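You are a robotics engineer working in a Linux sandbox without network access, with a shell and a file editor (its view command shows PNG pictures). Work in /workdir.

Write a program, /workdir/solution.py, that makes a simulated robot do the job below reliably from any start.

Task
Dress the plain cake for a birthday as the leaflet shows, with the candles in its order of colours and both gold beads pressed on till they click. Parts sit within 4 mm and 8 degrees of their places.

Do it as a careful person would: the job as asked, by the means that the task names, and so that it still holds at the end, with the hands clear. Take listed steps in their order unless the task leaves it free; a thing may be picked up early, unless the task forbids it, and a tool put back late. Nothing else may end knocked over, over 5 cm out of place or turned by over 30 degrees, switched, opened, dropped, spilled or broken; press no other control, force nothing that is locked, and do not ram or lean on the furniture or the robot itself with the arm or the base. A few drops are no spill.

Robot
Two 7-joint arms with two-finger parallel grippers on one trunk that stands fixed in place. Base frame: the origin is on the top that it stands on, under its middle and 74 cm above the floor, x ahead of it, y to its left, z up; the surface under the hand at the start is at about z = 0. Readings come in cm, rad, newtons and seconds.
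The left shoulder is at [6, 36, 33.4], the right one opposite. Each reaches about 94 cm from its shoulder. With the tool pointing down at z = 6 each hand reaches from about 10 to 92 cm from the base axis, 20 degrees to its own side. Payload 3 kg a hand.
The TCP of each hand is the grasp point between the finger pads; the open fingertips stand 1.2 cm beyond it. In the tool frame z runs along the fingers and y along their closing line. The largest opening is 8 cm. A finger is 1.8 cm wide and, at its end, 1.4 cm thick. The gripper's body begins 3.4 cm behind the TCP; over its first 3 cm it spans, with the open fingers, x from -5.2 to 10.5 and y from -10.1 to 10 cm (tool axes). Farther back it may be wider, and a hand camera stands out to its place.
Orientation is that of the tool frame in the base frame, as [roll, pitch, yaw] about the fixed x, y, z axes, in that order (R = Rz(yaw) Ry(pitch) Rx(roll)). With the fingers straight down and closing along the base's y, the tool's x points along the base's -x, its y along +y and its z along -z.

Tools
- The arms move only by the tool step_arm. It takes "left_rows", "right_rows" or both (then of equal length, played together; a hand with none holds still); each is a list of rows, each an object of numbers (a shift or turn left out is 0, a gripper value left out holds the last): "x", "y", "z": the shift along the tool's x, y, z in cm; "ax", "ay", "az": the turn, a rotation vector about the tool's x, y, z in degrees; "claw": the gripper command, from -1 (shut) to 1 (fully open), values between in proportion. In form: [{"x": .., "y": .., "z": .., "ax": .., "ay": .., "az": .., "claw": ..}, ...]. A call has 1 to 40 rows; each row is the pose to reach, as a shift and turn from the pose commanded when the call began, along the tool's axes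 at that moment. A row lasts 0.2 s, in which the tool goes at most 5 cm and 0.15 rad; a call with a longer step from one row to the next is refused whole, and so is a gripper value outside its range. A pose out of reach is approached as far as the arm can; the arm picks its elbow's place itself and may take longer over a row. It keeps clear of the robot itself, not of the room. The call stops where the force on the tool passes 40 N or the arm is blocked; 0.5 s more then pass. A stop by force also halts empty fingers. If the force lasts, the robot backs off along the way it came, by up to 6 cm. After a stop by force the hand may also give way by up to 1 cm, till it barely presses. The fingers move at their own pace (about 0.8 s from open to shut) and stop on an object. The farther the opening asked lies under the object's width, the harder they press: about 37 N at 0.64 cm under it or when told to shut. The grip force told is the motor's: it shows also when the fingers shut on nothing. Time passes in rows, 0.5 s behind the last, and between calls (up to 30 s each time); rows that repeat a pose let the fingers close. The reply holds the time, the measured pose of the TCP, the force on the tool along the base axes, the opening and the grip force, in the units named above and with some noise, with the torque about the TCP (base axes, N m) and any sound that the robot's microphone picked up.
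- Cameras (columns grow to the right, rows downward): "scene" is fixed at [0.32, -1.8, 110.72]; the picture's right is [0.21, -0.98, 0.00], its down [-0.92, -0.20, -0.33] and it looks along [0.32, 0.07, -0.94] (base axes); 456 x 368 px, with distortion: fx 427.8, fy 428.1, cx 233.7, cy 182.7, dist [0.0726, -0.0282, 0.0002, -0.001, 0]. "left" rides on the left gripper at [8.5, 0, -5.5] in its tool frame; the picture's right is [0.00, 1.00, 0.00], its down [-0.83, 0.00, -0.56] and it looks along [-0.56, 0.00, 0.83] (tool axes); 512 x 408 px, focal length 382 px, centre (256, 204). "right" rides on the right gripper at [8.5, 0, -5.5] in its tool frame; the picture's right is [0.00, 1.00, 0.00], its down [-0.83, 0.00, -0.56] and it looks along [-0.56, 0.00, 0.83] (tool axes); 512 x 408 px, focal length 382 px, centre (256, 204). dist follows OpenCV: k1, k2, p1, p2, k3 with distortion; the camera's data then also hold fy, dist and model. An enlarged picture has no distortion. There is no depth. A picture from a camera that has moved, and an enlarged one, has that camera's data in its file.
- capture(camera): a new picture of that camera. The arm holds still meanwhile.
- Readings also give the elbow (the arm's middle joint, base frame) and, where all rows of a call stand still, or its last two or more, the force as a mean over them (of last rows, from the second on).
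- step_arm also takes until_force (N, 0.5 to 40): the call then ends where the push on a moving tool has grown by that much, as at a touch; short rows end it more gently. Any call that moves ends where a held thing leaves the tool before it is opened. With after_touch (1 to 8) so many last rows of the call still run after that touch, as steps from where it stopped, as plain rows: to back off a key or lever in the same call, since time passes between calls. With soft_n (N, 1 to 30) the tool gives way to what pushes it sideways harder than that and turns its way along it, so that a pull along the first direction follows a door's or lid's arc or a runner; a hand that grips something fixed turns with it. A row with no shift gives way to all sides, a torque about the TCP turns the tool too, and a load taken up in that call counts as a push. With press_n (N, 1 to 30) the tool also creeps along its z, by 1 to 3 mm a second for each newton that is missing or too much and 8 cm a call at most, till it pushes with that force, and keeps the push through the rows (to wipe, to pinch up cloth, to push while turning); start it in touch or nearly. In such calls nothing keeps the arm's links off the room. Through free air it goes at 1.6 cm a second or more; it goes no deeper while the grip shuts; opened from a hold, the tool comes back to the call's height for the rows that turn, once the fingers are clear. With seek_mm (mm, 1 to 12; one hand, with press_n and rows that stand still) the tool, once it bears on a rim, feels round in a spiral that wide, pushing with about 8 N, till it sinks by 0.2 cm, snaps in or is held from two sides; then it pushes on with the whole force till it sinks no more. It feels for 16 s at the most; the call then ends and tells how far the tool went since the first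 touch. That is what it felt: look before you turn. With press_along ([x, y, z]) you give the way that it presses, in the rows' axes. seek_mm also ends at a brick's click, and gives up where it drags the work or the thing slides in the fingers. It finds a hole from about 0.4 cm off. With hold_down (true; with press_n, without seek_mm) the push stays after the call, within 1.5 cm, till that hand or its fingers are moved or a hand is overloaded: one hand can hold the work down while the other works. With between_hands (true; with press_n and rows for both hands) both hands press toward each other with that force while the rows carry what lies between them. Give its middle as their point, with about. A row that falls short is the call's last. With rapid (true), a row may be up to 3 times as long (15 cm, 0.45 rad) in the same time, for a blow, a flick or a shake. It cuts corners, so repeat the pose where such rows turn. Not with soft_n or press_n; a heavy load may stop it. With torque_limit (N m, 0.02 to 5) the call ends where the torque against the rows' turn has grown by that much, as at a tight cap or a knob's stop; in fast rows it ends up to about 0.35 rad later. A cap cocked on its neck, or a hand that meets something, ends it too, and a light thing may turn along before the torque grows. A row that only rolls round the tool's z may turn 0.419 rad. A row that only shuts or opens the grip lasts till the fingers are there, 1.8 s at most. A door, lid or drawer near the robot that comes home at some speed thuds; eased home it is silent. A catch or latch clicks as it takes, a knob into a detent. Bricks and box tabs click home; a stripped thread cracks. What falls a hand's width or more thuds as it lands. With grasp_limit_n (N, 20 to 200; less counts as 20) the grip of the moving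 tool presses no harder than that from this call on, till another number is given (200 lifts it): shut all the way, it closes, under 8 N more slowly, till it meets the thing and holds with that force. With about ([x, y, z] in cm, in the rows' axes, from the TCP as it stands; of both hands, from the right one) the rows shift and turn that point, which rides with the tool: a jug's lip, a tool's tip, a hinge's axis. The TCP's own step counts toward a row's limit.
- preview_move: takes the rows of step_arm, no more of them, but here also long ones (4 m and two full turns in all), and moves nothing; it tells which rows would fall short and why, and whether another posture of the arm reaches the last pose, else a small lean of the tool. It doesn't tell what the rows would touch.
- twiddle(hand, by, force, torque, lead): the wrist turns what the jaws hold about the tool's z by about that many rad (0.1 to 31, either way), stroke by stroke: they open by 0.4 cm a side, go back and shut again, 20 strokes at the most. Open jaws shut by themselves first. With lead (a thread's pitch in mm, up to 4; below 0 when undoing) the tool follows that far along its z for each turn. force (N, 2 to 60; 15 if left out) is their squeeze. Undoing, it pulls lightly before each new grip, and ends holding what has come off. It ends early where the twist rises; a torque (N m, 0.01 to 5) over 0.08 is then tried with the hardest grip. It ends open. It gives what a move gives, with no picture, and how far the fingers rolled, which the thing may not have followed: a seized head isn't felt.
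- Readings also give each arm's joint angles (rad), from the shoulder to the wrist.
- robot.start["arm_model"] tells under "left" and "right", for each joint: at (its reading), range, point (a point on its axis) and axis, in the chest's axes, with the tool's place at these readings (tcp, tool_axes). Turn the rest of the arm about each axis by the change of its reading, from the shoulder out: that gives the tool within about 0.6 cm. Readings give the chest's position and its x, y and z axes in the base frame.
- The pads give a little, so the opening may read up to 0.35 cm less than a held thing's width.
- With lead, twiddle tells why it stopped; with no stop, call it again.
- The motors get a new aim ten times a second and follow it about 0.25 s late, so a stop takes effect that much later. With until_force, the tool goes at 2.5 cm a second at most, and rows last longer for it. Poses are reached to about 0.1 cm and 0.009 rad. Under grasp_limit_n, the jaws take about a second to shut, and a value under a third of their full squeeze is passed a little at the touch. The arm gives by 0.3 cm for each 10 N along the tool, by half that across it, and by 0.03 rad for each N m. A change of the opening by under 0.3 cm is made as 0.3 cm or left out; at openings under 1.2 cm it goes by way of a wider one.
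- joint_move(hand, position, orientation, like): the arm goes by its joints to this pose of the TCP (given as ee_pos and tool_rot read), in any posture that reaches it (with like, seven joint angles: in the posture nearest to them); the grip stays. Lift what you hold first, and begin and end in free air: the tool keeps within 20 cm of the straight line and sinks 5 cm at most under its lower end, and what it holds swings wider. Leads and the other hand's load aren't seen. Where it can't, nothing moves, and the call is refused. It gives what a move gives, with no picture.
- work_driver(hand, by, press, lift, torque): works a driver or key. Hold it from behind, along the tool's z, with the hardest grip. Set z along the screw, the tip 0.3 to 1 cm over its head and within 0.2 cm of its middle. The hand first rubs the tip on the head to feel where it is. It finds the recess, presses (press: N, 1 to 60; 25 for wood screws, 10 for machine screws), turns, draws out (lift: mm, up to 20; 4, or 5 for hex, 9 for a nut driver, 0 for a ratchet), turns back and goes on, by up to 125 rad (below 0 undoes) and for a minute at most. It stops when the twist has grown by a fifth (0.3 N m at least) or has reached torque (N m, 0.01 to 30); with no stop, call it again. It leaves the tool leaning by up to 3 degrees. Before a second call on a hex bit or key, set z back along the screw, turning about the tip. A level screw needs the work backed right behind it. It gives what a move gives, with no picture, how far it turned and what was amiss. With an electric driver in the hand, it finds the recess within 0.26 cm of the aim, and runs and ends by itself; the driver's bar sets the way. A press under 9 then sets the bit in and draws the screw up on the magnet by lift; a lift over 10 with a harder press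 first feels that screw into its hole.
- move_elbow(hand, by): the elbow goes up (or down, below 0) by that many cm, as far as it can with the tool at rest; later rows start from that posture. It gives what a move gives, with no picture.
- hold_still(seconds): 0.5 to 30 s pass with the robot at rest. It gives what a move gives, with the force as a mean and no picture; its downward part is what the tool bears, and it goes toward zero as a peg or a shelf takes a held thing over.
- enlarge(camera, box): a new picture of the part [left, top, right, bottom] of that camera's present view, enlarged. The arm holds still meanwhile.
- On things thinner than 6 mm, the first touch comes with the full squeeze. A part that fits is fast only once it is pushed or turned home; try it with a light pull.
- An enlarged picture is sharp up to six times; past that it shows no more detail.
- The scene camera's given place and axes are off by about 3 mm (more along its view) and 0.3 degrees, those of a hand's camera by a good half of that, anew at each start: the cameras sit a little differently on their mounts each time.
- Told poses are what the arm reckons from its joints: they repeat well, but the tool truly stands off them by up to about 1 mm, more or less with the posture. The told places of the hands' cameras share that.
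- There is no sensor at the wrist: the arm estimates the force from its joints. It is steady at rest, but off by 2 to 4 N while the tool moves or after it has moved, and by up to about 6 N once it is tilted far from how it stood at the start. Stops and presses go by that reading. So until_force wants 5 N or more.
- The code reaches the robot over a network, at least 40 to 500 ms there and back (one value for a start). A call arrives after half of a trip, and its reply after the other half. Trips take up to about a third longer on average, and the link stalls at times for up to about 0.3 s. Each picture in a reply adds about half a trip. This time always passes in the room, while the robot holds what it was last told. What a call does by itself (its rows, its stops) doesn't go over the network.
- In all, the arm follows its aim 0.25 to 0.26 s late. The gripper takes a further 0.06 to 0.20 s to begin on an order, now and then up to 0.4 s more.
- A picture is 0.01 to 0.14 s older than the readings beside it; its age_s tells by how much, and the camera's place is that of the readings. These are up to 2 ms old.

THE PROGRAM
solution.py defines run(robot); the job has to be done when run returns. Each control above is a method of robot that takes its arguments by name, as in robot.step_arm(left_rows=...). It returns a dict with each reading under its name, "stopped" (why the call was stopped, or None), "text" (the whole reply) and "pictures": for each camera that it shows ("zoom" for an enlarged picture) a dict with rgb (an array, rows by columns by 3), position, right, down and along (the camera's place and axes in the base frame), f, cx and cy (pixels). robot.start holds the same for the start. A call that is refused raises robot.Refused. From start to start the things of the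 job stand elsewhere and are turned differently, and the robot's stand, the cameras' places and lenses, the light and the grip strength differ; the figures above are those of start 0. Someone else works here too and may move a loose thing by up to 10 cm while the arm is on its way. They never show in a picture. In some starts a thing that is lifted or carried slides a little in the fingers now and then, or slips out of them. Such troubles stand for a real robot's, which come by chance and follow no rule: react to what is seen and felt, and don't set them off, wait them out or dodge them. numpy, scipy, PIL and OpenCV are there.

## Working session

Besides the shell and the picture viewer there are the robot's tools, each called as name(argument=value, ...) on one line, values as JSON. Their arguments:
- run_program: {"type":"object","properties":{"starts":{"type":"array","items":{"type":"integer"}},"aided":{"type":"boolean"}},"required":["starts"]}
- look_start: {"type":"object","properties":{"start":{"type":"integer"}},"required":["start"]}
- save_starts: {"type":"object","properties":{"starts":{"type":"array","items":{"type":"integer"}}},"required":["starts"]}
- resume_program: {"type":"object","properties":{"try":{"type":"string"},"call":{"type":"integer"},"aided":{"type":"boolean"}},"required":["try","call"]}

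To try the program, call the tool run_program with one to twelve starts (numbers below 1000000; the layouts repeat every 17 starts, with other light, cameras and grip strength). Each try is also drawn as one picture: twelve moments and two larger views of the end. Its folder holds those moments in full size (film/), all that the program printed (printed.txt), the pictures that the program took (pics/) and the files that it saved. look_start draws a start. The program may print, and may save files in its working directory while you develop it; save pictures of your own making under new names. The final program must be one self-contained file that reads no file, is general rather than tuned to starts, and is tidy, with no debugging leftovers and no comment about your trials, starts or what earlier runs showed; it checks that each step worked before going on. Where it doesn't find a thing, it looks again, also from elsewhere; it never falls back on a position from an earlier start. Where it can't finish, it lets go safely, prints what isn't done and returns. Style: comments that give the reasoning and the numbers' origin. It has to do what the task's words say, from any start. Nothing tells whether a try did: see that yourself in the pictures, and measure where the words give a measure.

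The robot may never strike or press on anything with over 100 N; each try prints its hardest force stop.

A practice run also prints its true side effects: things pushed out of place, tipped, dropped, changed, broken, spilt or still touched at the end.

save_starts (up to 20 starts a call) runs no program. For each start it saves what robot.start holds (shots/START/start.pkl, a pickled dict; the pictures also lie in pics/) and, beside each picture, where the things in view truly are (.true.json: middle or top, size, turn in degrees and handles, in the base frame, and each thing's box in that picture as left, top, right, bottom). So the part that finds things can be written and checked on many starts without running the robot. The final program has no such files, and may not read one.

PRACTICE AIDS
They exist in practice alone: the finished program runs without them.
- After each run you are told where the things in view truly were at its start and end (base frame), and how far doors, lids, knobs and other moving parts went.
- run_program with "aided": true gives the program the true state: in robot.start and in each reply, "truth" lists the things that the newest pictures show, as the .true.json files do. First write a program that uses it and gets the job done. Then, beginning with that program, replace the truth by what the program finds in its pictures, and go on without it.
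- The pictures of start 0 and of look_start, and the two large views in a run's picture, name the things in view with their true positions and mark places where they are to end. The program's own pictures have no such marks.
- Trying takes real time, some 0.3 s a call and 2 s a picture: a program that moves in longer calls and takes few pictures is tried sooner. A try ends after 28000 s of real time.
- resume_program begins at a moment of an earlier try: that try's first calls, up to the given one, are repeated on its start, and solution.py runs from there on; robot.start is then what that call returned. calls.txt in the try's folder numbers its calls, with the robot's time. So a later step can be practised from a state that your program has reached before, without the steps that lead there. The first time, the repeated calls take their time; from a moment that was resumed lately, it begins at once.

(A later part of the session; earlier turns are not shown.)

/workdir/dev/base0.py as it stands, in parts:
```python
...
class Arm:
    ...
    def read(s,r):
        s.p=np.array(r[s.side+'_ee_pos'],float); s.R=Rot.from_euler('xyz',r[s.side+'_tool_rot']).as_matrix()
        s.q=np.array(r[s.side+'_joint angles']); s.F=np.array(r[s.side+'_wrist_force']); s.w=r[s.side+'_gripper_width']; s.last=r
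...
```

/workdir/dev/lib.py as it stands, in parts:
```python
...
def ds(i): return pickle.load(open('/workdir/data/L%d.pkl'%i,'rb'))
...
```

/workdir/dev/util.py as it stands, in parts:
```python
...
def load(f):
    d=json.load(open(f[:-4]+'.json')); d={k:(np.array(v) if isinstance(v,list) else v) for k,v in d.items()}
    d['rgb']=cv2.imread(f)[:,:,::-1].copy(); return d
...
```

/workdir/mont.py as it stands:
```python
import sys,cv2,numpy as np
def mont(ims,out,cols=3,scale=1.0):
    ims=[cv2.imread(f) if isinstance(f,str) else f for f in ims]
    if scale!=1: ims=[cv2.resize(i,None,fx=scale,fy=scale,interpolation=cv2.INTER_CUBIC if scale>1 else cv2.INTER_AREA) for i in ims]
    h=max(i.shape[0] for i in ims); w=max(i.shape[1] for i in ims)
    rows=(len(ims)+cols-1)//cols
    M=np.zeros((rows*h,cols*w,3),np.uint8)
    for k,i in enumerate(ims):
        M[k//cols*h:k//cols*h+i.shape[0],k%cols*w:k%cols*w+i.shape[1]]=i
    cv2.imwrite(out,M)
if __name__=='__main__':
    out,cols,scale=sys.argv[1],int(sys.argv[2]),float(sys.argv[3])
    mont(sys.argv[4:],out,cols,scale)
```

```bash
cd /workdir && cat dev/lib.py dev/board1.py dev/kin0.py
```

```text
import sys,glob,pickle,time,os
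sys.path.insert(0,'/workdir'); sys.path.insert(0,'/workdir/dev')
from mont import mont
for _f in sorted(glob.glob('/workdir/src/p*.py')): exec(compile(open(_f).read(),_f,'exec'))
np.set_printoptions(precision=3, suppress=True, linewidth=150)
def ds(i): return pickle.load(open('/workdir/data/L%d.pkl'%i,'rb'))
def rawview(p,fix=np.eye(4)):
    R=np.stack([p['right'],p['down'],p['along']],1); R=Rotation.from_matrix(R).as_matrix()
    return View(p['rgb'],pose(p['position'],R)@fix,p['f'],(p['cx']-0.5,p['cy']-0.5))
def loadpic(f):
    import json
    d=json.load(open(f[:-4]+'.json')); d={k:(np.array(v) if isinstance(v,list) else v) for k,v in d.items()}
    d['rgb']=cv2.imread(f)[:,:,::-1].copy(); return d
def draw(view,ests,screens=(),k=1,crop=None,text=None):
    im=np.ascontiguousarray(view.rgb[:,:,::-1])
    im=cv2.resize(im,None,fx=k,fy=k,interpolation=cv2.INTER_CUBIC)
    for e in (ests if isinstance(ests,list) else [ests]):
        _,px,n,w,_=e.in_view(view,screens)
        for p in px: cv2.circle(im,tuple(np.round(((p+.5)*k-.5)*16).astype(int)),16,(0,0,255),-1,cv2.LINE_AA,4)
    if crop:
        c=(view.project(e.centre)+.5)*k
        im=cv2.getRectSubPix(im,(crop,crop),(float(round(c[0]))+.5*(1-crop%2),float(round(c[1]))+.5*(1-crop%2)))
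    if text: cv2.putText(im,text,(2,12),0,0.42,(255,0,0),1)
    return im
def lastrun():
    return sorted(glob.glob('/workdir/runs/*'),key=lambda s:int(os.path.basename(s).split('_')[0]))[-1]
from parts1 import *
def rect(x,y0,y1,z,n):
    c=[(-x,y0,z),(x,y0,z),(x,y1,z),(-x,y1,z),(-x,y0,z)]
    return [line_edges(a,b,m,1,0) for a,b,m in zip(c,c[1:],n*2)]
def mk(rows,circles=()):
    s=Shape((0,0,0.8),0.25,0.4,circles=circles); s.drawn=np.vstack([s.drawn]+rows); return s
def cb(p): return mk(rect(p[0],-p[1],p[1],.8,[50,50])+rect(p[2],p[3],p[4],p[5],[50,6])+rect(p[6],p[7],p[8],p[9],[50,6]),[((k*p[10],p[11],p[5]),p[12]) for k in range(-2,3)])
def bb(p): return mk(rect(p[0],-p[1],p[1],.8,[50,50])+rect(p[2],p[3],p[4],p[5],[50,6]))
CB=[12.5,12,11,-7.5,-4.5,3.2,11,2.6,5.4,3.2,4.4,-6,.3]; BB=[12.5,12,11,5.5,8.5,3.2]
def sheet(p):
    up=np.array([0,np.cos(p[0]),np.sin(p[0])]); o=np.array([0,-9.65,p[3]])
    P=lambda u,v:o+EX*u+up*v
    c=[P(-p[1],0),P(p[1],0),P(p[1],p[2]),P(-p[1],p[2]),P(-p[1],0)]
    s=Shape(P(0,15),0.3,0.5); s.drawn=np.vstack([line_edges(a,b,60,1,0) for a,b in zip(c,c[1:])]); s.P=P; return s
if __name__=='__main__':
    oc=[];ob=[];ol=[];ims=[];LP=[62*DEG,21,29.7,0.2]
    for i in range(17):
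        data,seen=ds(i); S=[d for d in data if d['tag']=='survey']; V=[cview(d['pic'],calib([d['pic']]).T) for d in S]
        T={}
        for (n,c),t in seen.items(): T.setdefault(n,[]).append(t)
        c=T['blue candle'][0]; R=turn_z(c['yaw']*DEG); Tc=pose(np.array(c['centre'])*[1,1,0]-R@[0,4,0],R)
        oc.append([[V[0]],Estimate.about(None,Tc,(.07,.07,.03),(.001,.001,.01)),np.zeros(6)])
        c=T['banner pole']; R=turn_z(c[0]['yaw']*DEG); Tb=pose(np.mean([t['centre'] for t in c],0)*[1,1,0]-R@[0,7,0],R)
        ob.append([[V[1]],Estimate.about(None,Tb,(.07,.07,.03),(.001,.001,.01)),np.zeros(6)])
        c=T['birthday cake leaflet'][0]; Tl=pose(np.array(c['centre'])*[1,1,0],turn_z(c['yaw']*DEG))
        vl=cview([d for d in data if d['tag']=='leaflet'][0]['pic'],calib([S[2]['pic']]).T)
        ol.append([[vl,V[2]],Estimate.about(None,Tl,(.3,.3,.03),(.001,.001,.01)),np.zeros(6)])
    for mkf,p,obs in ((cb,CB,oc),(bb,BB,ob),(sheet,LP,ol)):
        q,s=refine(mkf,p,np.full(len(p),.3),obs,iters=8,windows=(4,3,2,1.5),verbose=False,nuis=0.1); print(q,s)
        for k in (3,10):
            o=obs[k]; ims.append(draw(o[0][0],o[1].changed(o[2]),k=1.3))
        print(np.mean([o[1].spread@o[2] for o in obs],0))
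    mont(ims,'v/a.png',3,1)
    # rectified leaflet
    sh=sheet(q); u,v=np.meshgrid(np.arange(-21,21,.04),np.arange(29.7,0,-.04)); acc=[]
    for o in ol:
        P=apply(o[1].changed(o[2]).T,sh.P(0,0)+u[...,None]*EX+v[...,None]*(sh.P(0,1)-sh.P(0,0)))
        acc.append(cv2.remap(o[0][0].rgb,o[0][0].project(P).astype(np.float32),None,cv2.INTER_CUBIC))
    cv2.imwrite('v/b.png',np.median(acc,0).astype(np.uint8)[:,:,::-1])
def Rz(a):
    a=np.asarray(a,float); c,s,o=np.cos(a),np.sin(a),np.zeros_like(a)
    return np.stack([c,-s,o,s,c,o,o,o,o+1],-1).reshape(a.shape+(3,3))
def Ry(a):
    a=np.asarray(a,float); c,s,o=np.cos(a),np.sin(a),np.zeros_like(a)
    return np.stack([c,o,s,o,o+1,o,-s,o,c],-1).reshape(a.shape+(3,3))
UPPER=np.array([8.25,0,31.6]); FORE=np.array([-8.25,0,38.4]); WRIST=np.array([-8.8,0,20.7])
LIM=np.array([[-2.86234, 2.86234], [-1.72788, 1.72788], [-2.86234, 2.86234], [0.10472, 3.03687], [-2.86234, 2.86234], [-0.57596, 3.12414], [-3.64774, 2.07694]])
def sgn(side): return np.array([-1,1,-1,1,-1,1,-1.]) if side=='left' else np.ones(7)
def sh(side): return np.array([6,36. if side=='left' else -36,33.39])
def fk(side,q):
    q=np.asarray(q)*sgn(side)
    R3=Rz(q[...,0])@Ry(q[...,1])@Rz(q[...,2]); E=sh(side)+R3@UPPER
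    R4=R3@Ry(q[...,3]); W=E+R4@FORE
    R6=R4@Rz(q[...,4])@Ry(q[...,5])
    return W+R6@WRIST, R6@Rz(q[...,6]), E, W
def ik(side,p,R,n=120):
    q7=np.linspace(LIM[6,0],LIM[6,1],n)*sgn(side)[6]
    R6=R@Rz(-q7); d=p-R6@WRIST-sh(side); v=np.einsum('nij,ni->nj',R6,d)
    a,b=np.linalg.norm(UPPER),np.linalg.norm(FORE)
    with np.errstate(invalid='ignore'):
        q4=np.arccos(((d*d).sum(1)-a*a-b*b)/(2*a*b))+np.arctan2(UPPER[0],UPPER[2])-np.arctan2(FORE[0],FORE[2])
        u=Ry(-q4)@UPPER+FORE
        s=np.arcsin(-v[:,1]/u[:,0])
    out=[]
    for q5 in (s,np.where(s>0,np.pi-s,-np.pi-s)):
        q6=np.arctan2(u[:,0]*np.cos(q5),u[:,2])-np.arctan2(v[:,0],v[:,2]); q6=(q6+1.8)%(2*np.pi)-1.8
        R3=R6@Ry(-q6)@Rz(-q5)@Ry(-q4)
        for k in (1,-1):
            q2=k*np.arccos(np.clip(R3[:,2,2],-1,1)); q1=np.arctan2(k*R3[:,1,2],k*R3[:,0,2]); q3=np.arctan2(k*R3[:,2,1],-k*R3[:,2,0])
            out.append(np.stack([q1,q2,q3,q4,q5,q6,q7],1))
    q=np.vstack(out)*sgn(side)
    return q[((q>LIM[:,0]+0.05)&(q<LIM[:,1]-0.05)).all(1)]
def best_ik(side,p,R):
    q=ik(side,np.array(p,float),R,400)
    q=q[(abs(q[:,2])<1.3)&(abs(q[:,4])<2.2)]
    if not len(q): return None
    _,_,E,W=fk(side,q)
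    m=np.minimum(q-LIM[:,0],LIM[:,1]-q)
    c=(0.02/m).sum(1)+0.1*(q[:,0]**2+q[:,2]**2+q[:,4]**2)-0.05*E[:,2]
    return q[np.argmin(c)]
def jm(s,p,R,q=None):
    if q is None: q=best_ik(s.side,p,R)
    if q is None: raise RuntimeError('NO IK %s %s'%(s.side,p))
    try: r=s.r.joint_move(hand=s.side,position=[float(x) for x in p],orientation=[float(x) for x in Rot.from_matrix(R).as_euler('xyz')],like=[float(x) for x in q])
    except s.r.Refused as e:
        raise
    s.read(r); s.cp,s.cR=np.array(p,float),R.copy()
    if r['stopped']: print('jm stop',r['stopped'])
    return True
def jlook(s,target,yaw,pitch,dist):
    R=tool_rot(yaw,pitch)
    return jm(s,np.array(target)-R@(CAMP+CAMA*dist),R)
Arm.jm=jm; Arm.jlook=jlook
def proj(pic,P):
    d=np.asarray(P)-pic['position']; z=d@pic['along']
    return np.stack([pic['cx']+pic['f']*(d@pic['right'])/z,pic['cy']+pic['f']*(d@pic['down'])/z],-1)
def zat(s,P,k):
    d=s.R.T@(np.asarray(P)-s.p)-CAMP; dn=np.array([-CAMA[2],0,CAMA[0]]); z=d@CAMA
    u=np.clip(256+381.5*d[1]/z,256/k,512-256/k); v=np.clip(204+381.5*(d@dn)/z,204/k,408-204/k)
    r=s.r.enlarge(camera=s.side,box=[int(u-256/k),int(v-204/k),int(u+256/k),int(v+204/k)])
    s.truth=r.get('truth'); return r['pictures']['zoom']
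Arm.zat=zat
def tr(robot,name,near=None):
    T=robot.capture(camera='scene')['truth']
    T=T['things'] if isinstance(T,dict) else T
    for t in T:
        if name in t['name']: print('   TRUTH',t['name'],t['centre'],t.get('yaw'),t.get('tilt'))
def ptr(s,name,near=None):
    T=s.truth; T=T['things'] if isinstance(T,dict) else T
    for t in T:
        if name in t['name'] and (near is None or np.linalg.norm(np.array(t['centre'])-near)<3.5): print('   TRUTH',t['name'],t['centre'],t.get('yaw'),t.get('tilt'))
Arm.ptr=ptr
def up(d): return np.array([0,0,d*1.0])
def cake_pt(x,y,z=7.8,c=(33.9,4.0),yaw=-179):
    return np.array([c[0],c[1],z])+Rz(np.radians(yaw))@np.array([x,y,0.])
```

```bash
cd /workdir && cat dev/refine.py dev/fing3.py dev/cake1.py dev/cake2.py dev/parts1.py dev/base0.py solution.py
```

```text
from lib import *
from scipy.spatial import cKDTree
def refine(make,p,sig,obs,iters=6,windows=(4,3,2,1.5,1.5,1.5),verbose=True,nuis=0.0,n_eff=30):
    """obs: list of [views, Estimate(prior), amounts]; returns p. nuis: per-view shift sigma"""
    p=np.array(p,float); p0=p.copy(); sig=np.array(sig,float); n=len(p)
    for o in obs:
        if len(o)<4: o.append(np.zeros((len(o[0]),3)))
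    for it in range(iters):
        shape=make(p); pert=[make(p+np.eye(n)[j]*0.004) if sig[j]>0 else None for j in range(n)]
        H=np.diag(1/np.maximum(sig,1e-6)**2); g=-H@(p-p0); back=[]; sup=[]; rms=[]
        for o in obs:
            views,prior,am,sh=o; prior.shape=shape; e0=prior.changed(am); k=len(am); m=k+3*len(views)
            A=[];B=[];r=[];w=[]
            for iv,v in enumerate(views):
                e=Estimate(shape,shifted(e0.T,sh[iv]*nuis),e0.spread)
                mo,off,wt,cl,err=e.offsets(v,(),0,windows[min(it,len(windows)-1)])
                pts,px,nm,_,_=e.in_view(v,())
                if not len(pts): continue
                rows=shape.visible_edges(e.T,v.eye,v.screens); rows=rows[v.shows(v.project(rows[:,:3]),3)]
                Js=np.zeros((len(pts),n))
                for j,s in enumerate(pert):
                    if s is None: continue
                    eye=apply(inverse(e.T),v.eye)
                    rr=np.vstack([s.drawn]+[q.edges(eye,s.step) for q in s.solids if isinstance(q,Lathe)])
                    q=apply(e.T,rr[:,:3]); d,idx=cKDTree(q).query(pts)
                    Js[:,j]=((v.project(q[idx])-px)*nm).sum(1)/0.004/err*(d<0.012)
                a=np.zeros((len(pts),m)); a[:,:k]=mo@prior.spread; a[:,k+3*iv:k+3*iv+3]=mo[:,:3]*nuis
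                A.append(a);B.append(Js);r.append(off);w.append(n_eff*wt*cl/wt.sum())
            A,B,r,w=np.vstack(A),np.vstack(B),np.concatenate(r),np.concatenate(w)
            width=windows[min(it,len(windows)-1)]*1.5
            w0=w.sum(); w=w/(1+(r/width)**2)**2; sup.append(w.sum()/n_eff/len(views)); rms.append(np.sqrt((w*r*r).sum()/w.sum()))
            x=np.r_[am,sh.ravel()]
            Hi=np.linalg.inv(A.T*w@A+np.eye(m)); ga=A.T@(w*r)-x; C=A.T*w@B
            H+=B.T*w@B-C.T@Hi@C; g+=B.T@(w*r)-C.T@Hi@ga; back.append((Hi,ga,C,k))
        dp=np.linalg.solve(H,g); p+=dp
        for o,(Hi,ga,C,k) in zip(obs,back):
            d=Hi@(ga-C@dp); o[2]=o[2]+d[:k]; o[3]=o[3]+d[k:].reshape(-1,3)
        if verbose: print(it,'support %.3f rms %.2f'%(np.mean(sup),np.mean(rms)),'max dp %.4f'%np.abs(dp).max())
    for o in obs: o[1].shape=make(p)
    return p,np.sqrt(np.diag(np.linalg.inv(H)))
a=np.arctan2(0.5625,0.8268)
MOUNT=pose((8.51,0,-5.555),np.stack([EY,[-np.cos(a),0,-np.sin(a)],[-np.sin(a),0,np.cos(a)]],1))
def tview(p,M=MOUNT): return View(p['rgb'],M,p['f'],(p['cx']-.5,p['cy']-.5))
from refine import *
import fing2
p=pickle.load(open('data/finger.pkl','rb')).reshape(2,-1,3); m=(p[0]+p[1]*[1,-1,1])/2+[-0.03,0,0.02]
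ch=np.split(m,fing2.cut[:6]); ch=[ch[i] for i in (0,1,2,3,5)]; ch[0]=np.vstack([[ch[0][0]+[0,0.47,0]],ch[0]])
print([np.round(c,2).tolist() for c in ch])
FING=Shape((0,0,0),0.06,0.08,chains=ch+[c*[1,-1,1] for c in ch])
def calib(pics):
    vs=[tview(p) for p in pics]; e=Estimate.about(FING,np.eye(4),0.2,0.25*DEG)
    g=[Estimate.about(FING,pose(-MOUNT[:3,3]*s),0.15,0.25*DEG) for s in (-0.04,-0.02,0,0.02,0.04)]
    f=best_fits(g,vs[0],2)[0]
    if len(vs)>1: f=Estimate.about(FING,f.T,0.15,0.25*DEG).fitted(vs)
    return f
def mvec(T):
    Mi=inverse(T)@MOUNT; return np.r_[T[:3,3],Rotation.from_matrix(Mi[:3,:3]@MOUNT[:3,:3].T).as_rotvec()/DEG]
if __name__=='__main__':
    D=[];A=[]
    for i in range(17):
        data=ds(i)[0]
        for side in ('left','right'):
            o=fing2.init(FING,[tview(d['pic']) for d in data if d['tag'].startswith('finger') and d['side']==side]); z=o[1].changed(o[2])
            f=calib([d['pic'] for d in data if d['tag']=='survey' and d['side']==side][:1])
            D.append(np.r_[mvec(f.T)-mvec(z.T),f.support]); A.append(mvec(z.T))
    D=np.array(D); print('diff',D.mean(0),D.std(0),np.abs(D).max(0),D[:,6].min())
    for f in glob.glob('shots/*/start.pkl'):
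        s=pickle.load(open(f,'rb'))
        for side in ('left','right'):
            e=calib([s['pictures'][side]]); A.append(mvec(e.T))
            if e.support<0.55: print(f,side,e.support)
    A=np.array(A); print(len(A),A.mean(0),A.std(0),np.abs(A).max(0))
from refine import *
from fing3 import calib,FING,mvec
import fing2
def cview(p,F): return rawview(p,inverse(MOUNT)@inverse(F)@MOUNT)
def make(p):
    pts=[(6.25*np.sin(a*DEG),-6.25*np.cos(a*DEG)) for a in (-75,-37.5,0,37.5,75)]+[(-6,3.8),(6,3.8)]
    pts=np.array(pts)+p[:14].reshape(7,2)
    return Shape((0,0,7.5),0.08,0.15,circles=[((x,y,7.5+p[18]),r) for k,(x,y) in enumerate(pts) for r in ((0.81+p[14],0.475+p[15]) if k<5 else (0.81+p[16],0.475+p[17]))])
def find(v,shape,c):
    g=[Estimate.about(shape,pose((c[0],c[1],0),turn_z(c[2]*DEG)),(.3,.3,.3),(0.01,0.01,0.03))]
    return best_fits(g,v,1)[0]
if __name__=='__main__':
    obs=[]; p=np.zeros(19); S=[]
    for f in sorted(glob.glob('data/C*.pkl')):
        data=pickle.load(open(f,'rb'))
        for side in ('left','right'):
            D=[d for d in data if d['side']==side]
            F=calib([d['pic'] for d in D if d['tag']=='survey']).T
            t=[t for t in D[6]['truth'] if 'plain cake' in t['name']][0]; c=t['centre'][:2]+[t['yaw']]
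            S.append((f,side,c,F,[d['pic'] for d in D if d['tag']=='cake']))
            for pic in S[-1][4]:
                v=cview(pic,F); e=find(v,make(p),c)
                obs.append([[v],Estimate.about(e.shape,pose(e.T[:3,3]*[1,1,0],turn_z(np.arctan2(e.T[1,0],e.T[0,0]))),(.3,.3,.07),(0.003,0.003,0.03)),np.zeros(6)])
    p,s=refine(make,p,np.r_[np.full(14,.1),np.full(4,.1),.1],obs,iters=6)
    print(p); shape=make(p); pickle.dump(p,open('data/cake.pkl','wb'))
    P=np.array([(6.25*np.sin(a*DEG),-6.25*np.cos(a*DEG)) for a in (-75,-37.5,0,37.5,75)]+[(-6,3.8),(6,3.8)])+p[:14].reshape(7,2); print(P,norm(P,axis=1),np.arctan2(P[:,0],-P[:,1])/DEG)
    for f,side,c,F,pics in S:
        out=[]
        for G in (np.eye(4),F):
            E=[find(cview(pic,G),shape,c) for pic in pics]
            C=np.array([e.centre-[c[0],c[1],7.5] for e in E]); out+=[C.mean(0),C.std(0)]
        print(f,side,*out,np.round(np.min([e.support for e in E]),2))
    print(C)
from refine import *
from fing3 import calib
from cake1 import cview,find
def make(p):
    pts=[(-p[0],-p[1]),(-p[2],-p[3]),(0,-p[4]),(p[2],-p[3]),(p[0],-p[1]),(-p[5],p[6]),(p[5],p[6])]
    return Shape((0,0,7.5),0.08,0.15,circles=[((x,y,p[11]),r) for k,(x,y) in enumerate(pts) for r in (p[7:9] if k<5 else p[9:11])])
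p=np.array([6,1.64,3.755,4.91,6.17,6.03,3.69,.837,.527,.837,.55,7.5]); obs=[]
for f in sorted(glob.glob('data/C*.pkl')):
    data=pickle.load(open(f,'rb'))
    for side in ('left','right'):
        D=[d for d in data if d['side']==side]
        F=calib([d['pic'] for d in D if d['tag']=='survey']).T
        t=[t for t in D[6]['truth'] if 'plain cake' in t['name']][0]; c=t['centre'][:2]+[t['yaw']]
        vs=[cview(d['pic'],F) for d in D if d['tag']=='cake']; E=[find(v,make(p),c) for v in vs]
        m=np.mean([e.centre for e in E],0); e=E[0]
        obs.append([vs,Estimate.about(e.shape,pose((m[0],m[1],0),turn_z(np.arctan2(e.T[1,0],e.T[0,0]))),(.3,.3,.001),(0.001,0.001,0.03)),np.zeros(6),np.array([e.centre-m for e in E])/0.06])
p,s=refine(make,p,[.1,.1,.1,.1,.001,.1,.1,.1,.1,.1,.1,.2],obs,iters=5,nuis=0.06,windows=(3,2,1.5))
print(p,s)
ims=[]
for f in ('004_start0/pics/043','007_start0/pics/042','007_start0/pics/044','011_start0/pics/170'):
    ims.append(cv2.imread('runs/'+f+'_zoom.png'))
im=draw(obs[0][0][0],Estimate(make(p),shifted(obs[0][1].changed(obs[0][2]).T,obs[0][3][0]*.06),np.eye(6)),k=4)
ims+=[im[80:488,540:1052],im[80:488,1000:1512]]
mont(ims,'v/a.png',3,1)
from refine import *
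import io,contextlib
with contextlib.redirect_stdout(io.StringIO()):
    from fing3 import calib
    from cake1 import cview
HP=[0.08,0.55,0.24,2.12,2.42,1.02,0.82,3.7,0.61,0.52,3.6]
def holder(p):
    return Shape((0,0,1.85),0.07,0.12,[Lathe([(0,0,0,0),(p[0],0,.5,0),(p[2],p[1],0,0),(p[2],p[3],.4,.0),(p[5]-.1,p[3],0,.03),(p[5],p[3],.6,.03),(p[5],p[4],.6,.03),(p[5]-.1,p[4],0,0),(p[6],p[4],.4,0),(p[6],p[7],.7,0),(p[8],p[7],.5,0),(p[9],p[10],1,0),(p[9],2.7,0,0),(0,2.7,0,0)])])
BP=[0.326,0.588,0.833,0.304,0.845,0.75,0.83,1.209,0.584,1.582,0.202,1.689]
def bead(p):
    return Shape((0,0,0.85),0.04,0.08,[Lathe([(0,0.9,0,0),(p[0],0.9,0,0),(p[0],0,2,0),(p[1],0,0,0),(p[2],p[3],0,0),(p[4],p[5],0,0),(p[6],p[7],0,0),(p[8],p[9],0,0),(p[10],p[11],0,0),(0,p[11]+.01,0,0)])])
def guesses(shape,c,h,tilts,step,sz=0.5):
    la=shape.solids[0]; out=[]
    for t in np.array(tilts)*DEG:
        n=max(1,int(round(2*np.pi*np.sin(t)/(step*DEG))))
        low=((la.z-shape.centre[2])*np.cos(t)-la.r*np.sin(t)).min()
        for a in np.arange(n)*2*np.pi/n:
            R=turn_z(a)@turn_y(t)
            out.append(Estimate.about(shape,pose(np.array([c[0],c[1],h-low])-R@shape.centre,R),(.4,.4,sz),np.array([3,3,10])*DEG if len(tilts)<5 else 10*DEG))
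    return out
def cases(name):
    for i in range(17):
        data,seen=ds(i); F={s:calib([d['pic'] for d in data if d['tag']=='survey' and d['side']==s][:1]).T for s in ('left','right')}
        for d in data:
            if d['tag'].startswith(name):
                c=eval(d['tag'][len(name):]); yield i,cview(d['pic'],F[d['side']]),seen[(name,tuple(c))]
if __name__=='__main__':
  for name,make,p,tilts,out,crop,k in (('candle holder',holder,HP,(0,25,50,75,100,125,150,180),'a',200,1),('pole bead',bead,BP,(0,88,124,180),'b',200,1.7)):
    shape=make(p); ims=[]; obs=[]; t0=time.time(); err=[]
    for i,v,t in cases(name):
        c=np.array(t['centre']); 
        f=best_fits(guesses(shape,c+np.random.randn(3)*.25,0.4,tilts,20),v,12); e=f[0]
        tilt=np.arccos(e.T[2,2])/DEG; other=[g for g in f if angle_between(g.T[:3,2],e.T[:3,2])>25*DEG]
        ims.append(draw(v,e,k=k,crop=crop,text='%d t%d/%d s%.2f e%.1f/%.1f'%(i,t['tilt'],tilt,e.support,e.evidence,other[0].evidence if other else -9)))
        err.append(np.r_[e.centre-c,tilt-t['tilt']])
        if abs(tilt-t['tilt'])<12:
            R=least_turn(e.T[:3,2],direction(np.arctan2(e.T[1,2],e.T[0,2]),t['tilt']*DEG))@e.T[:3,:3]
            cc=v.on_level(v.project(e.centre),c[2]-.03)
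            obs.append([[v],Estimate.about(shape,pose(cc-R@shape.centre,R),(.2,.2,.08),(.02,.02,.1)),np.zeros(6)])
    err=np.array(err); print(name,time.time()-t0,np.median(err,0),np.percentile(np.abs(err),90,0),np.abs(err).max(0))
    mont([cv2.resize(m,None,fx=.8,fy=.8,interpolation=cv2.INTER_AREA) for m in ims] if out=='a' else ims,'v/%s.png'%out,12 if out=='a' else 9,1)
    q,s=refine(make,p,np.full(len(p),.04),obs,iters=5,windows=(2,1.5),verbose=False); print(q,s)
import numpy as np, pickle, time, os, sys
from scipy.spatial.transform import Rotation as Rot
np.set_printoptions(precision=3, suppress=True, linewidth=150)
def unit(v):
    v=np.asarray(v,float); return v/np.linalg.norm(v)
def tool_rot(yaw, pitch):
    """yaw 0: camera on the robot's side; pitch>0: fingers lean toward the direction the camera looks"""
    R0=np.diag([-1.,1,-1])
    return Rot.from_euler('z',yaw,degrees=True).as_matrix()@Rot.from_euler('y',-pitch,degrees=True).as_matrix()@R0
CAMP=np.array([8.5,0,-5.5]); CAMA=unit([-0.5625,0,0.8268])
class Arm:
    def __init__(s,robot,side):
        s.r=robot; s.side=side; s.read(robot.start); s.cp,s.cR=s.p.copy(),s.R.copy()
    def read(s,r):
        s.p=np.array(r[s.side+'_ee_pos'],float); s.R=Rot.from_euler('xyz',r[s.side+'_tool_rot']).as_matrix()
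        s.q=np.array(r[s.side+'_joint angles']); s.F=np.array(r[s.side+'_wrist_force']); s.w=r[s.side+'_gripper_width']; s.last=r
    def go(s,p=None,R=None,claw=None,step=4.0,hold=0,**kw):
        p=s.cp if p is None else np.array(p,float); R=s.cR if R is None else R
        d=s.cR.T@(p-s.cp); rv=Rot.from_matrix(s.cR.T@R).as_rotvec()
        n=int(max(1,np.ceil(np.linalg.norm(d)/step),np.ceil(np.linalg.norm(rv)/0.13)))
        rows=[]
        for i in list(range(1,n+1))+[n]*hold:
            a=d*i/n; b=np.degrees(rv)*i/n
            row=dict(x=a[0],y=a[1],z=a[2],ax=b[0],ay=b[1],az=b[2]); row={k:float(v) for k,v in row.items()}
            if claw is not None: row['claw']=claw
            rows.append(row)
        r=s.r.step_arm(**{s.side+'_rows':rows},**kw); s.read(r)
        s.cp,s.cR=p.copy(),R.copy()
        snd=[l for l in r['text'].split('\n') if not l.startswith(('left','right','chest','time','stops so'))]
        if kw or snd or np.linalg.norm(s.p-p)>0.15: print(s.side[0],'go',p,'err',s.p-p,'F',s.F,'w',s.w,r[s.side+'_grasp_force'],snd)
        if r['stopped']: s.cp,s.cR=s.p.copy(),s.R.copy()
        return r
    def look(s,target,yaw,pitch,dist):
        R=tool_rot(yaw,pitch)
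        return s.go(np.array(target)-R@(CAMP+CAMA*dist),R,hold=1)
    def cap(s): return s.r.capture(camera=s.side)['pictures'][s.side]
    def zoom(s,k,c=(256,204)):
        return s.r.enlarge(camera=s.side,box=[int(c[0]-256/k),int(c[1]-204/k),int(c[0]+256/k),int(c[1]+204/k)])['pictures']['zoom']
import numpy as np, pickle, time, os, sys
from scipy.spatial.transform import Rotation as Rot
np.set_printoptions(precision=3, suppress=True, linewidth=150)
def unit(v):
    v=np.asarray(v,float); return v/np.linalg.norm(v)
def tool_rot(yaw, pitch):
    """yaw 0: camera on the robot's side; pitch>0: fingers lean toward the direction the camera looks"""
    R0=np.diag([-1.,1,-1])
    return Rot.from_euler('z',yaw,degrees=True).as_matrix()@Rot.from_euler('y',-pitch,degrees=True).as_matrix()@R0
CAMP=np.array([8.5,0,-5.5]); CAMA=unit([-0.5625,0,0.8268])
class Arm:
    def __init__(s,robot,side):
        s.r=robot; s.side=side; s.read(robot.start); s.cp,s.cR=s.p.copy(),s.R.copy()
    def read(s,r):
        s.p=np.array(r[s.side+'_ee_pos'],float); s.R=Rot.from_euler('xyz',r[s.side+'_tool_rot']).as_matrix()
        s.q=np.array(r[s.side+'_joint angles']); s.F=np.array(r[s.side+'_wrist_force']); s.w=r[s.side+'_gripper_width']; s.last=r
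    def go(s,p=None,R=None,claw=None,step=4.0,hold=0,**kw):
        p=s.cp if p is None else np.array(p,float); R=s.cR if R is None else R
        d=s.cR.T@(p-s.cp); rv=Rot.from_matrix(s.cR.T@R).as_rotvec()
        n=int(max(1,np.ceil(np.linalg.norm(d)/step),np.ceil(np.linalg.norm(rv)/0.13)))
        rows=[]
        for i in list(range(1,n+1))+[n]*hold:
            a=d*i/n; b=np.degrees(rv)*i/n
            row=dict(x=a[0],y=a[1],z=a[2],ax=b[0],ay=b[1],az=b[2]); row={k:float(v) for k,v in row.items()}
            if claw is not None: row['claw']=claw
            rows.append(row)
        r=s.r.step_arm(**{s.side+'_rows':rows},**kw); s.read(r)
        s.cp,s.cR=p.copy(),R.copy()
        snd=[l for l in r['text'].split('\n') if not l.startswith(('left','right','chest','time','stops so'))]
        if 0: print(s.side[0],'go',p,'err',s.p-p,'F',s.F,'w',s.w,r[s.side+'_grasp_force'],snd)
        if r['stopped']: s.cp,s.cR=s.p.copy(),s.R.copy()
        return r
    def look(s,target,yaw,pitch,dist):
        R=tool_rot(yaw,pitch)
        return s.go(np.array(target)-R@(CAMP+CAMA*dist),R,hold=1)
    def cap(s): return s.r.capture(camera=s.side)['pictures'][s.side]
    def zoom(s,k,c=(256,204)):
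        return s.r.enlarge(camera=s.side,box=[int(c[0]-256/k),int(c[1]-204/k),int(c[0]+256/k),int(c[1]+204/k)])['pictures']['zoom']
def Rz(a):
    a=np.asarray(a,float); c,s,o=np.cos(a),np.sin(a),np.zeros_like(a)
    return np.stack([c,-s,o,s,c,o,o,o,o+1],-1).reshape(a.shape+(3,3))
def Ry(a):
    a=np.asarray(a,float); c,s,o=np.cos(a),np.sin(a),np.zeros_like(a)
    return np.stack([c,o,s,o,o+1,o,-s,o,c],-1).reshape(a.shape+(3,3))
UPPER=np.array([8.25,0,31.6]); FORE=np.array([-8.25,0,38.4]); WRIST=np.array([-8.8,0,20.7])
LIM=np.array([[-2.86234, 2.86234], [-1.72788, 1.72788], [-2.86234, 2.86234], [0.10472, 3.03687], [-2.86234, 2.86234], [-0.57596, 3.12414], [-3.64774, 2.07694]])
def sgn(side): return np.array([-1,1,-1,1,-1,1,-1.]) if side=='left' else np.ones(7)
def sh(side): return np.array([6,36. if side=='left' else -36,33.39])
def fk(side,q):
    q=np.asarray(q)*sgn(side)
    R3=Rz(q[...,0])@Ry(q[...,1])@Rz(q[...,2]); E=sh(side)+R3@UPPER
    R4=R3@Ry(q[...,3]); W=E+R4@FORE
    R6=R4@Rz(q[...,4])@Ry(q[...,5])
    return W+R6@WRIST, R6@Rz(q[...,6]), E, W
def ik(side,p,R,n=120):
    q7=np.linspace(LIM[6,0],LIM[6,1],n)*sgn(side)[6]
    R6=R@Rz(-q7); d=p-R6@WRIST-sh(side); v=np.einsum('nij,ni->nj',R6,d)
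    a,b=np.linalg.norm(UPPER),np.linalg.norm(FORE)
    with np.errstate(invalid='ignore'):
        q4=np.arccos(((d*d).sum(1)-a*a-b*b)/(2*a*b))+np.arctan2(UPPER[0],UPPER[2])-np.arctan2(FORE[0],FORE[2])
        u=Ry(-q4)@UPPER+FORE
        s=np.arcsin(-v[:,1]/u[:,0])
    out=[]
    for q5 in (s,np.where(s>0,np.pi-s,-np.pi-s)):
        q6=np.arctan2(u[:,0]*np.cos(q5),u[:,2])-np.arctan2(v[:,0],v[:,2]); q6=(q6+1.8)%(2*np.pi)-1.8
        R3=R6@Ry(-q6)@Rz(-q5)@Ry(-q4)
        for k in (1,-1):
            q2=k*np.arccos(np.clip(R3[:,2,2],-1,1)); q1=np.arctan2(k*R3[:,1,2],k*R3[:,0,2]); q3=np.arctan2(k*R3[:,2,1],-k*R3[:,2,0])
            out.append(np.stack([q1,q2,q3,q4,q5,q6,q7],1))
    q=np.vstack(out)*sgn(side)
    return q[((q>LIM[:,0]+0.05)&(q<LIM[:,1]-0.05)).all(1)]
def best_ik(side,p,R):
    q=ik(side,np.array(p,float),R,400)
    q=q[(abs(q[:,2])<1.3)&(abs(q[:,4])<2.2)]
    if not len(q): return None
    _,_,E,W=fk(side,q)
    m=np.minimum(q-LIM[:,0],LIM[:,1]-q)
    c=(0.02/m).sum(1)+0.1*(q[:,0]**2+q[:,2]**2+q[:,4]**2)-0.05*E[:,2]
    return q[np.argmin(c)]
def jm(s,p,R,q=None):
    if q is None: q=best_ik(s.side,p,R)
    if q is None: raise RuntimeError('NO IK %s %s'%(s.side,p))
    try: r=s.r.joint_move(hand=s.side,position=[float(x) for x in p],orientation=[float(x) for x in Rot.from_matrix(R).as_euler('xyz')],like=[float(x) for x in q])
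    except s.r.Refused as e:
        raise
    s.read(r); s.cp,s.cR=np.array(p,float),R.copy()
    if r['stopped']: print('jm stop',r['stopped'])
    return True
def jlook(s,target,yaw,pitch,dist):
    R=tool_rot(yaw,pitch)
    return jm(s,np.array(target)-R@(CAMP+CAMA*dist),R)
Arm.jm=jm; Arm.jlook=jlook
def proj(pic,P):
    d=np.asarray(P)-pic['position']; z=d@pic['along']
    return np.stack([pic['cx']+pic['f']*(d@pic['right'])/z,pic['cy']+pic['f']*(d@pic['down'])/z],-1)
def zat(s,P,k):
    d=s.R.T@(np.asarray(P)-s.p)-CAMP; dn=np.array([-CAMA[2],0,CAMA[0]]); z=d@CAMA
    u=np.clip(256+381.5*d[1]/z,256/k,512-256/k); v=np.clip(204+381.5*(d@dn)/z,204/k,408-204/k)
    r=s.r.enlarge(camera=s.side,box=[int(u-256/k),int(v-204/k),int(u+256/k),int(v+204/k)])
    s.truth=r.get('truth'); return r['pictures']['zoom']
Arm.zat=zat
def tr(robot,name,near=None):
    T=robot.capture(camera='scene')['truth']
    T=T['things'] if isinstance(T,dict) else T
    for t in T:
        if name in t['name']: print('   TRUTH',t['name'],t['centre'],t.get('yaw'),t.get('tilt'))
def ptr(s,name,near=None):
    T=s.truth; T=T['things'] if isinstance(T,dict) else T
    for t in T:
        if name in t['name'] and (near is None or np.linalg.norm(np.array(t['centre'])-near)<3.5): print('   TRUTH',t['name'],t['centre'],t.get('yaw'),t.get('tilt'))
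Arm.ptr=ptr
def up(d): return np.array([0,0,d*1.0])
def cake_pt(x,y,z=7.8,c=(33.9,4.0),yaw=-179):
    return np.array([c[0],c[1],z])+Rz(np.radians(yaw))@np.array([x,y,0.])
def run(robot):
    A=[Arm(robot,'left'),Arm(robot,'right')]; data=[]
    def note(tag,s,r):
        T=r.get('truth'); T=T['things'] if isinstance(T,dict) else T
        data.append(dict(tag=tag,side=s.side,pic=list(r['pictures'].values())[0],w=s.w,truth=T)); return T
    def box(tag,s,b): return note(tag,s,robot.enlarge(camera=s.side,box=[int(x) for x in b]))
    for s in A: s.go(s.cp+up(14))
    for s,y in zip(A,(40,-40)): s.jlook([26,y,0],0,-20,50)
    for s in A:
        for claw in (1,0.25,-0.5):
            s.go(claw=claw,hold=5); c=256-(192-(1-claw)*76)
            box('fL',s,(c-64,286,c+86,406)); box('fR',s,(512-c-86,286,512-c+64,406))
        s.go(claw=1,hold=3)
    for s,y,sg in zip(A,(40,-40),(-1,1)):
        s.jlook([34,2,0],0,-34.2,55); T=note('survey',s,robot.capture(camera=s.side))
        c=[t for t in T if 'plain cake' in t['name']][0]['centre']; c=np.array([c[0],c[1],7.5])
        for yaw,pitch,d in ((0,-34,28),(0,-10,28),(60,-34,28),(-60,-34,28),(120,-20,28),(120,-40,28),(60,-10,28)):
            try: s.jlook(c,yaw*sg,pitch,d)
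            except Exception as e: print('skip',s.side,yaw,pitch); continue
            robot.hold_still(seconds=0.6)
            box('cake',s,(106,84,406,323))
        s.jlook([26,y,0],0,-20,50)
    pickle.dump(data,open('data.pkl','wb'))
```

```bash
cd /workdir && cat > /tmp/t.py <<'E'
exec(open('/workdir/dev/lib.py').read())
for i in range(17):
    data,seen=ds(i)
    print(i,sorted(set(n for n,c in seen)) if i==0 else '', [ (d['tag']) for d in data] if i==0 else '', any('leaflet' in n for n,c in seen), len(seen))
import json
print(json.dumps(json.load(open(glob.glob('/workdir/shots/0/pics/*scene*.true.json')[0])))[:2500])
E
python3 /tmp/t.py; ls shots/0 shots/0/pics
```

```text
0 ['banner pole', 'birthday banner', 'blue candle', 'candle holder', 'green candle', 'iced plain cake', 'pole bead', 'purple candle', 'red candle', 'yellow candle'] ['survey', 'candle holder[42.9, 35.9, 1.9]', 'candle holder[45.7, 39.6, 2.7]', 'candle holder[29.2, 48.9, 1.9]', 'candle holder[32.0, 24.9, 1.9]', 'candle holder[46.3, 23.3, 2.7]', 'fingerL', 'fingerR', 'survey', 'birthday banner[31.2, -35.1, 2.3]', 'pole bead[20.5, -20.1, 0.9]', 'pole bead[46.7, -39.4, 0.9]', 'fingerL', 'fingerR', 'survey', 'cake', 'leaflet', 'leaflet2'] False 16
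1   False 16
2   False 16
3   False 16
4   False 16
5   False 16
6   False 16
7   False 16
8   False 16
9   False 16
10   True 17
11   False 16
12   True 18
13   False 16
14   False 16
15   True 17
16   False 16
{"time_s": 0.0, "things": [{"name": "iced plain cake", "centre": [33.9, 4.0, 3.8], "size": [23.6, 23.6, 7.5], "yaw": -179.0, "tilt": 0, "foot_top_z": [0.0, 7.5], "box": [196, 155, 284, 242]}, {"name": "candle holder", "centre": [42.9, 35.9, 1.9], "size": [2.1, 2.1, 3.7], "yaw": -160.0, "tilt": 99, "foot_top_z": [0.1, 3.7], "box": [127, 139, 142, 146]}, {"name": "red candle", "centre": [38.5, 27.1, 4.4], "size": [1.0, 1.0, 7.2], "yaw": -90.0, "tilt": 0, "foot_top_z": [0.8, 8.0], "box": [155, 154, 162, 165]}, {"name": "candle holder", "centre": [45.7, 39.6, 2.7], "size": [2.1, 2.1, 3.7], "yaw": -57.0, "tilt": 0, "foot_top_z": [0.8, 4.5], "box": [118, 124, 127, 133]}, {"name": "yellow candle", "centre": [38.5, 40.3, 4.4], "size": [1.0, 1.0, 7.2], "yaw": -90.0, "tilt": 0, "foot_top_z": [0.8, 8.0], "box": [106, 143, 115, 156]}, {"name": "candle holder", "centre": [29.2, 48.9, 1.9], "size": [2.1, 2.1, 3.7], "yaw": -16.0, "tilt": 180, "foot_top_z": [0.0, 3.7], "box": [68, 175, 77, 184]}, {"name": "green candle", "centre": [38.5, 22.7, 4.4], "size": [1.0, 1.0, 7.2], "yaw": -90.0, "tilt": 0, "foot_top_z": [0.8, 8.0], "box": [172, 157, 178, 168]}, {"name": "candle holder", "centre": [32.0, 24.9, 1.9], "size": [2.1, 2.1, 3.7], "yaw": 97.0, "tilt": 100, "foot_top_z": [0.2, 3.6], "box": [158, 180, 166, 194]}, {"name": "blue candle", "centre": [38.5, 31.5, 4.4], "size": [1.0, 1.0, 7.2], "yaw": -90.0, "tilt": 0, "foot_top_z": [0.8, 8.0], "box": [139, 150, 146, 162]}, {"name": "candle holder", "centre": [46.3, 23.3, 2.7], "size": [2.1, 2.1, 3.7], "yaw": -150.0, "tilt": 0, "foot_top_z":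 [0.8, 4.5], "box": [177, 134, 185, 143]}, {"name": "purple candle", "centre": [38.5, 35.9, 4.4], "size": [1.0, 1.0, 7.2], "yaw": -90.0, "tilt": 0, "foot_top_z": [0.8, 8.0], "box": [123, 147, 131, 159]}, {"name": "banner pole", "centre": [43.3, -19.6, 8.4], "size": [1.5, 1.5, 15.0], "yaw": -83.0, "tilt": 0, "foot_top_z": [0.9, 15.9], "box": [332, 161, 348, 183]}, {"name": "banner pole", "centre": [44.6, -29.6, 8.4], "size": [1.5, 1.5, 15.0], "yaw": -83.0, "tilt": 0, "foot_top_z": [0.9, 15.9], "box": [371, 165, 392, 186]}, {"name": "birthday banner", "centre": [31.2, -35.1, 2.3], "size": [13.3, 1.3, 3.0], "yaw": 15.0, "tilt": 0, "foot_top_z": [0.8, 3.8], "box": [381, 211, 398, 265]}, {"name": "pole bead", "centre": [20.5, -20.1, 0.9], "size": [1.7, 1.7, 1.7], "yaw": 62.0, "tilt": 0, "foot_top_z": [0.0, 1.7], "box": [319, 264, 327, 271]}, {"name": "pole bead", "centre": [46.7, -39.4, 0.9], "si
shots/0:
pics
start.pkl

shots/0/pics:
000_left.json
000_left.png
000_left.true.json
000_right.json
000_right.png
000_right.true.json
000_scene.json
000_scene.png
000_scene.true.json
```

```bash
cd /workdir && cat > /tmp/t.py <<'E'
exec(open('/workdir/dev/lib.py').read())
import json
for i in range(17):
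    data,seen=ds(i)
    L=[]
    for d in data:
        for t in d.get('truth') or []:
            if 'leaflet' in t['name']: L.append((t['centre'],t['yaw']))
    for f in glob.glob('/workdir/shots/%d/pics/*.true.json'%i):
        for t in json.load(open(f))['things']:
            if 'leaflet' in t['name']: L.append((t['centre'],t['yaw']))
    print(i,L[:2],list(data[0].keys()) if i==0 else '')
print(json.load(open('/workdir/shots/0/pics/000_scene.true.json')).keys())
print([t['name'] for t in json.load(open('/workdir/shots/0/pics/000_scene.true.json'))['things']])
E
python3 /tmp/t.py
```

```text
0 [] ['tag', 'side', 'pic', 'p', 'R', 'w', 'truth']
1 [] 
2 [] 
3 [] 
4 [([55.2, 6.5, 13.3], -87.0), ([55.2, 6.5, 13.3], -87.0)] 
5 [] 
6 [] 
7 [] 
8 [] 
9 [] 
10 [([57.3, -1.9, 13.3], -91.0), ([57.3, -1.9, 13.3], -91.0)] 
11 [([54.8, -4.7, 13.3], -91.0), ([54.8, -4.7, 13.3], -91.0)] 
12 [([61.7, -1.8, 13.3], -87.0), ([61.7, -1.8, 13.3], -87.0)] 
13 [([61.1, -1.3, 13.3], -90.0), ([61.1, -1.3, 13.3], -90.0)] 
14 [([59.6, -8.2, 13.3], -91.0), ([59.6, -8.2, 13.3], -91.0)] 
15 [([60.7, 15.4, 13.3], -93.0), ([60.7, 15.4, 13.3], -93.0)] 
16 [] 
dict_keys(['time_s', 'things'])
['iced plain cake', 'candle holder', 'red candle', 'candle holder', 'yellow candle', 'candle holder', 'green candle', 'candle holder', 'blue candle', 'candle holder', 'purple candle', 'banner pole', 'banner pole', 'birthday banner', 'pole bead', 'pole bead']
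```

```bash
cd /workdir && python3 - <<'E'
s=open('dev/board1.py').read()
s=s.replace("""        c=T['birthday cake leaflet'][0]; Tl""","""        LT={4:(55.2,6.5,-87),10:(57.3,-1.9,-91),11:(54.8,-4.7,-91),12:(61.7,-1.8,-87),13:(61.1,-1.3,-90),14:(59.6,-8.2,-91),15:(60.7,15.4,-93)}
        if i not in LT: continue
        c=dict(centre=[LT[i][0],LT[i][1],0],yaw=LT[i][2]); Tl""")
s=s.replace("for k in (3,10):","for k in (3,5):")
open('dev/board1.py','w').write(s)
E
python3 dev/board1.py 2>&1 | tail -20
```

```text
[12.465 11.96  11.032 -7.508 -4.496  3.283 10.906  2.515  5.473  2.806  4.391 -5.991  0.326] [0.012 0.011 0.042 0.037 0.03  0.144 0.05  0.019 0.018 0.185 0.023 0.041 0.019]
[ 0.004  0.006 -0.     0.    -0.    -0.001]
[12.442 11.953 10.993  5.5    8.494  3.282] [0.01  0.01  0.044 0.019 0.027 0.172]
[-0.006 -0.002  0.     0.    -0.     0.002]
[ 1.435 20.614 29.611  0.458] [0.043 0.071 0.091 0.143]
[ 0.033 -0.034  0.    -0.     0.    -0.001]
```

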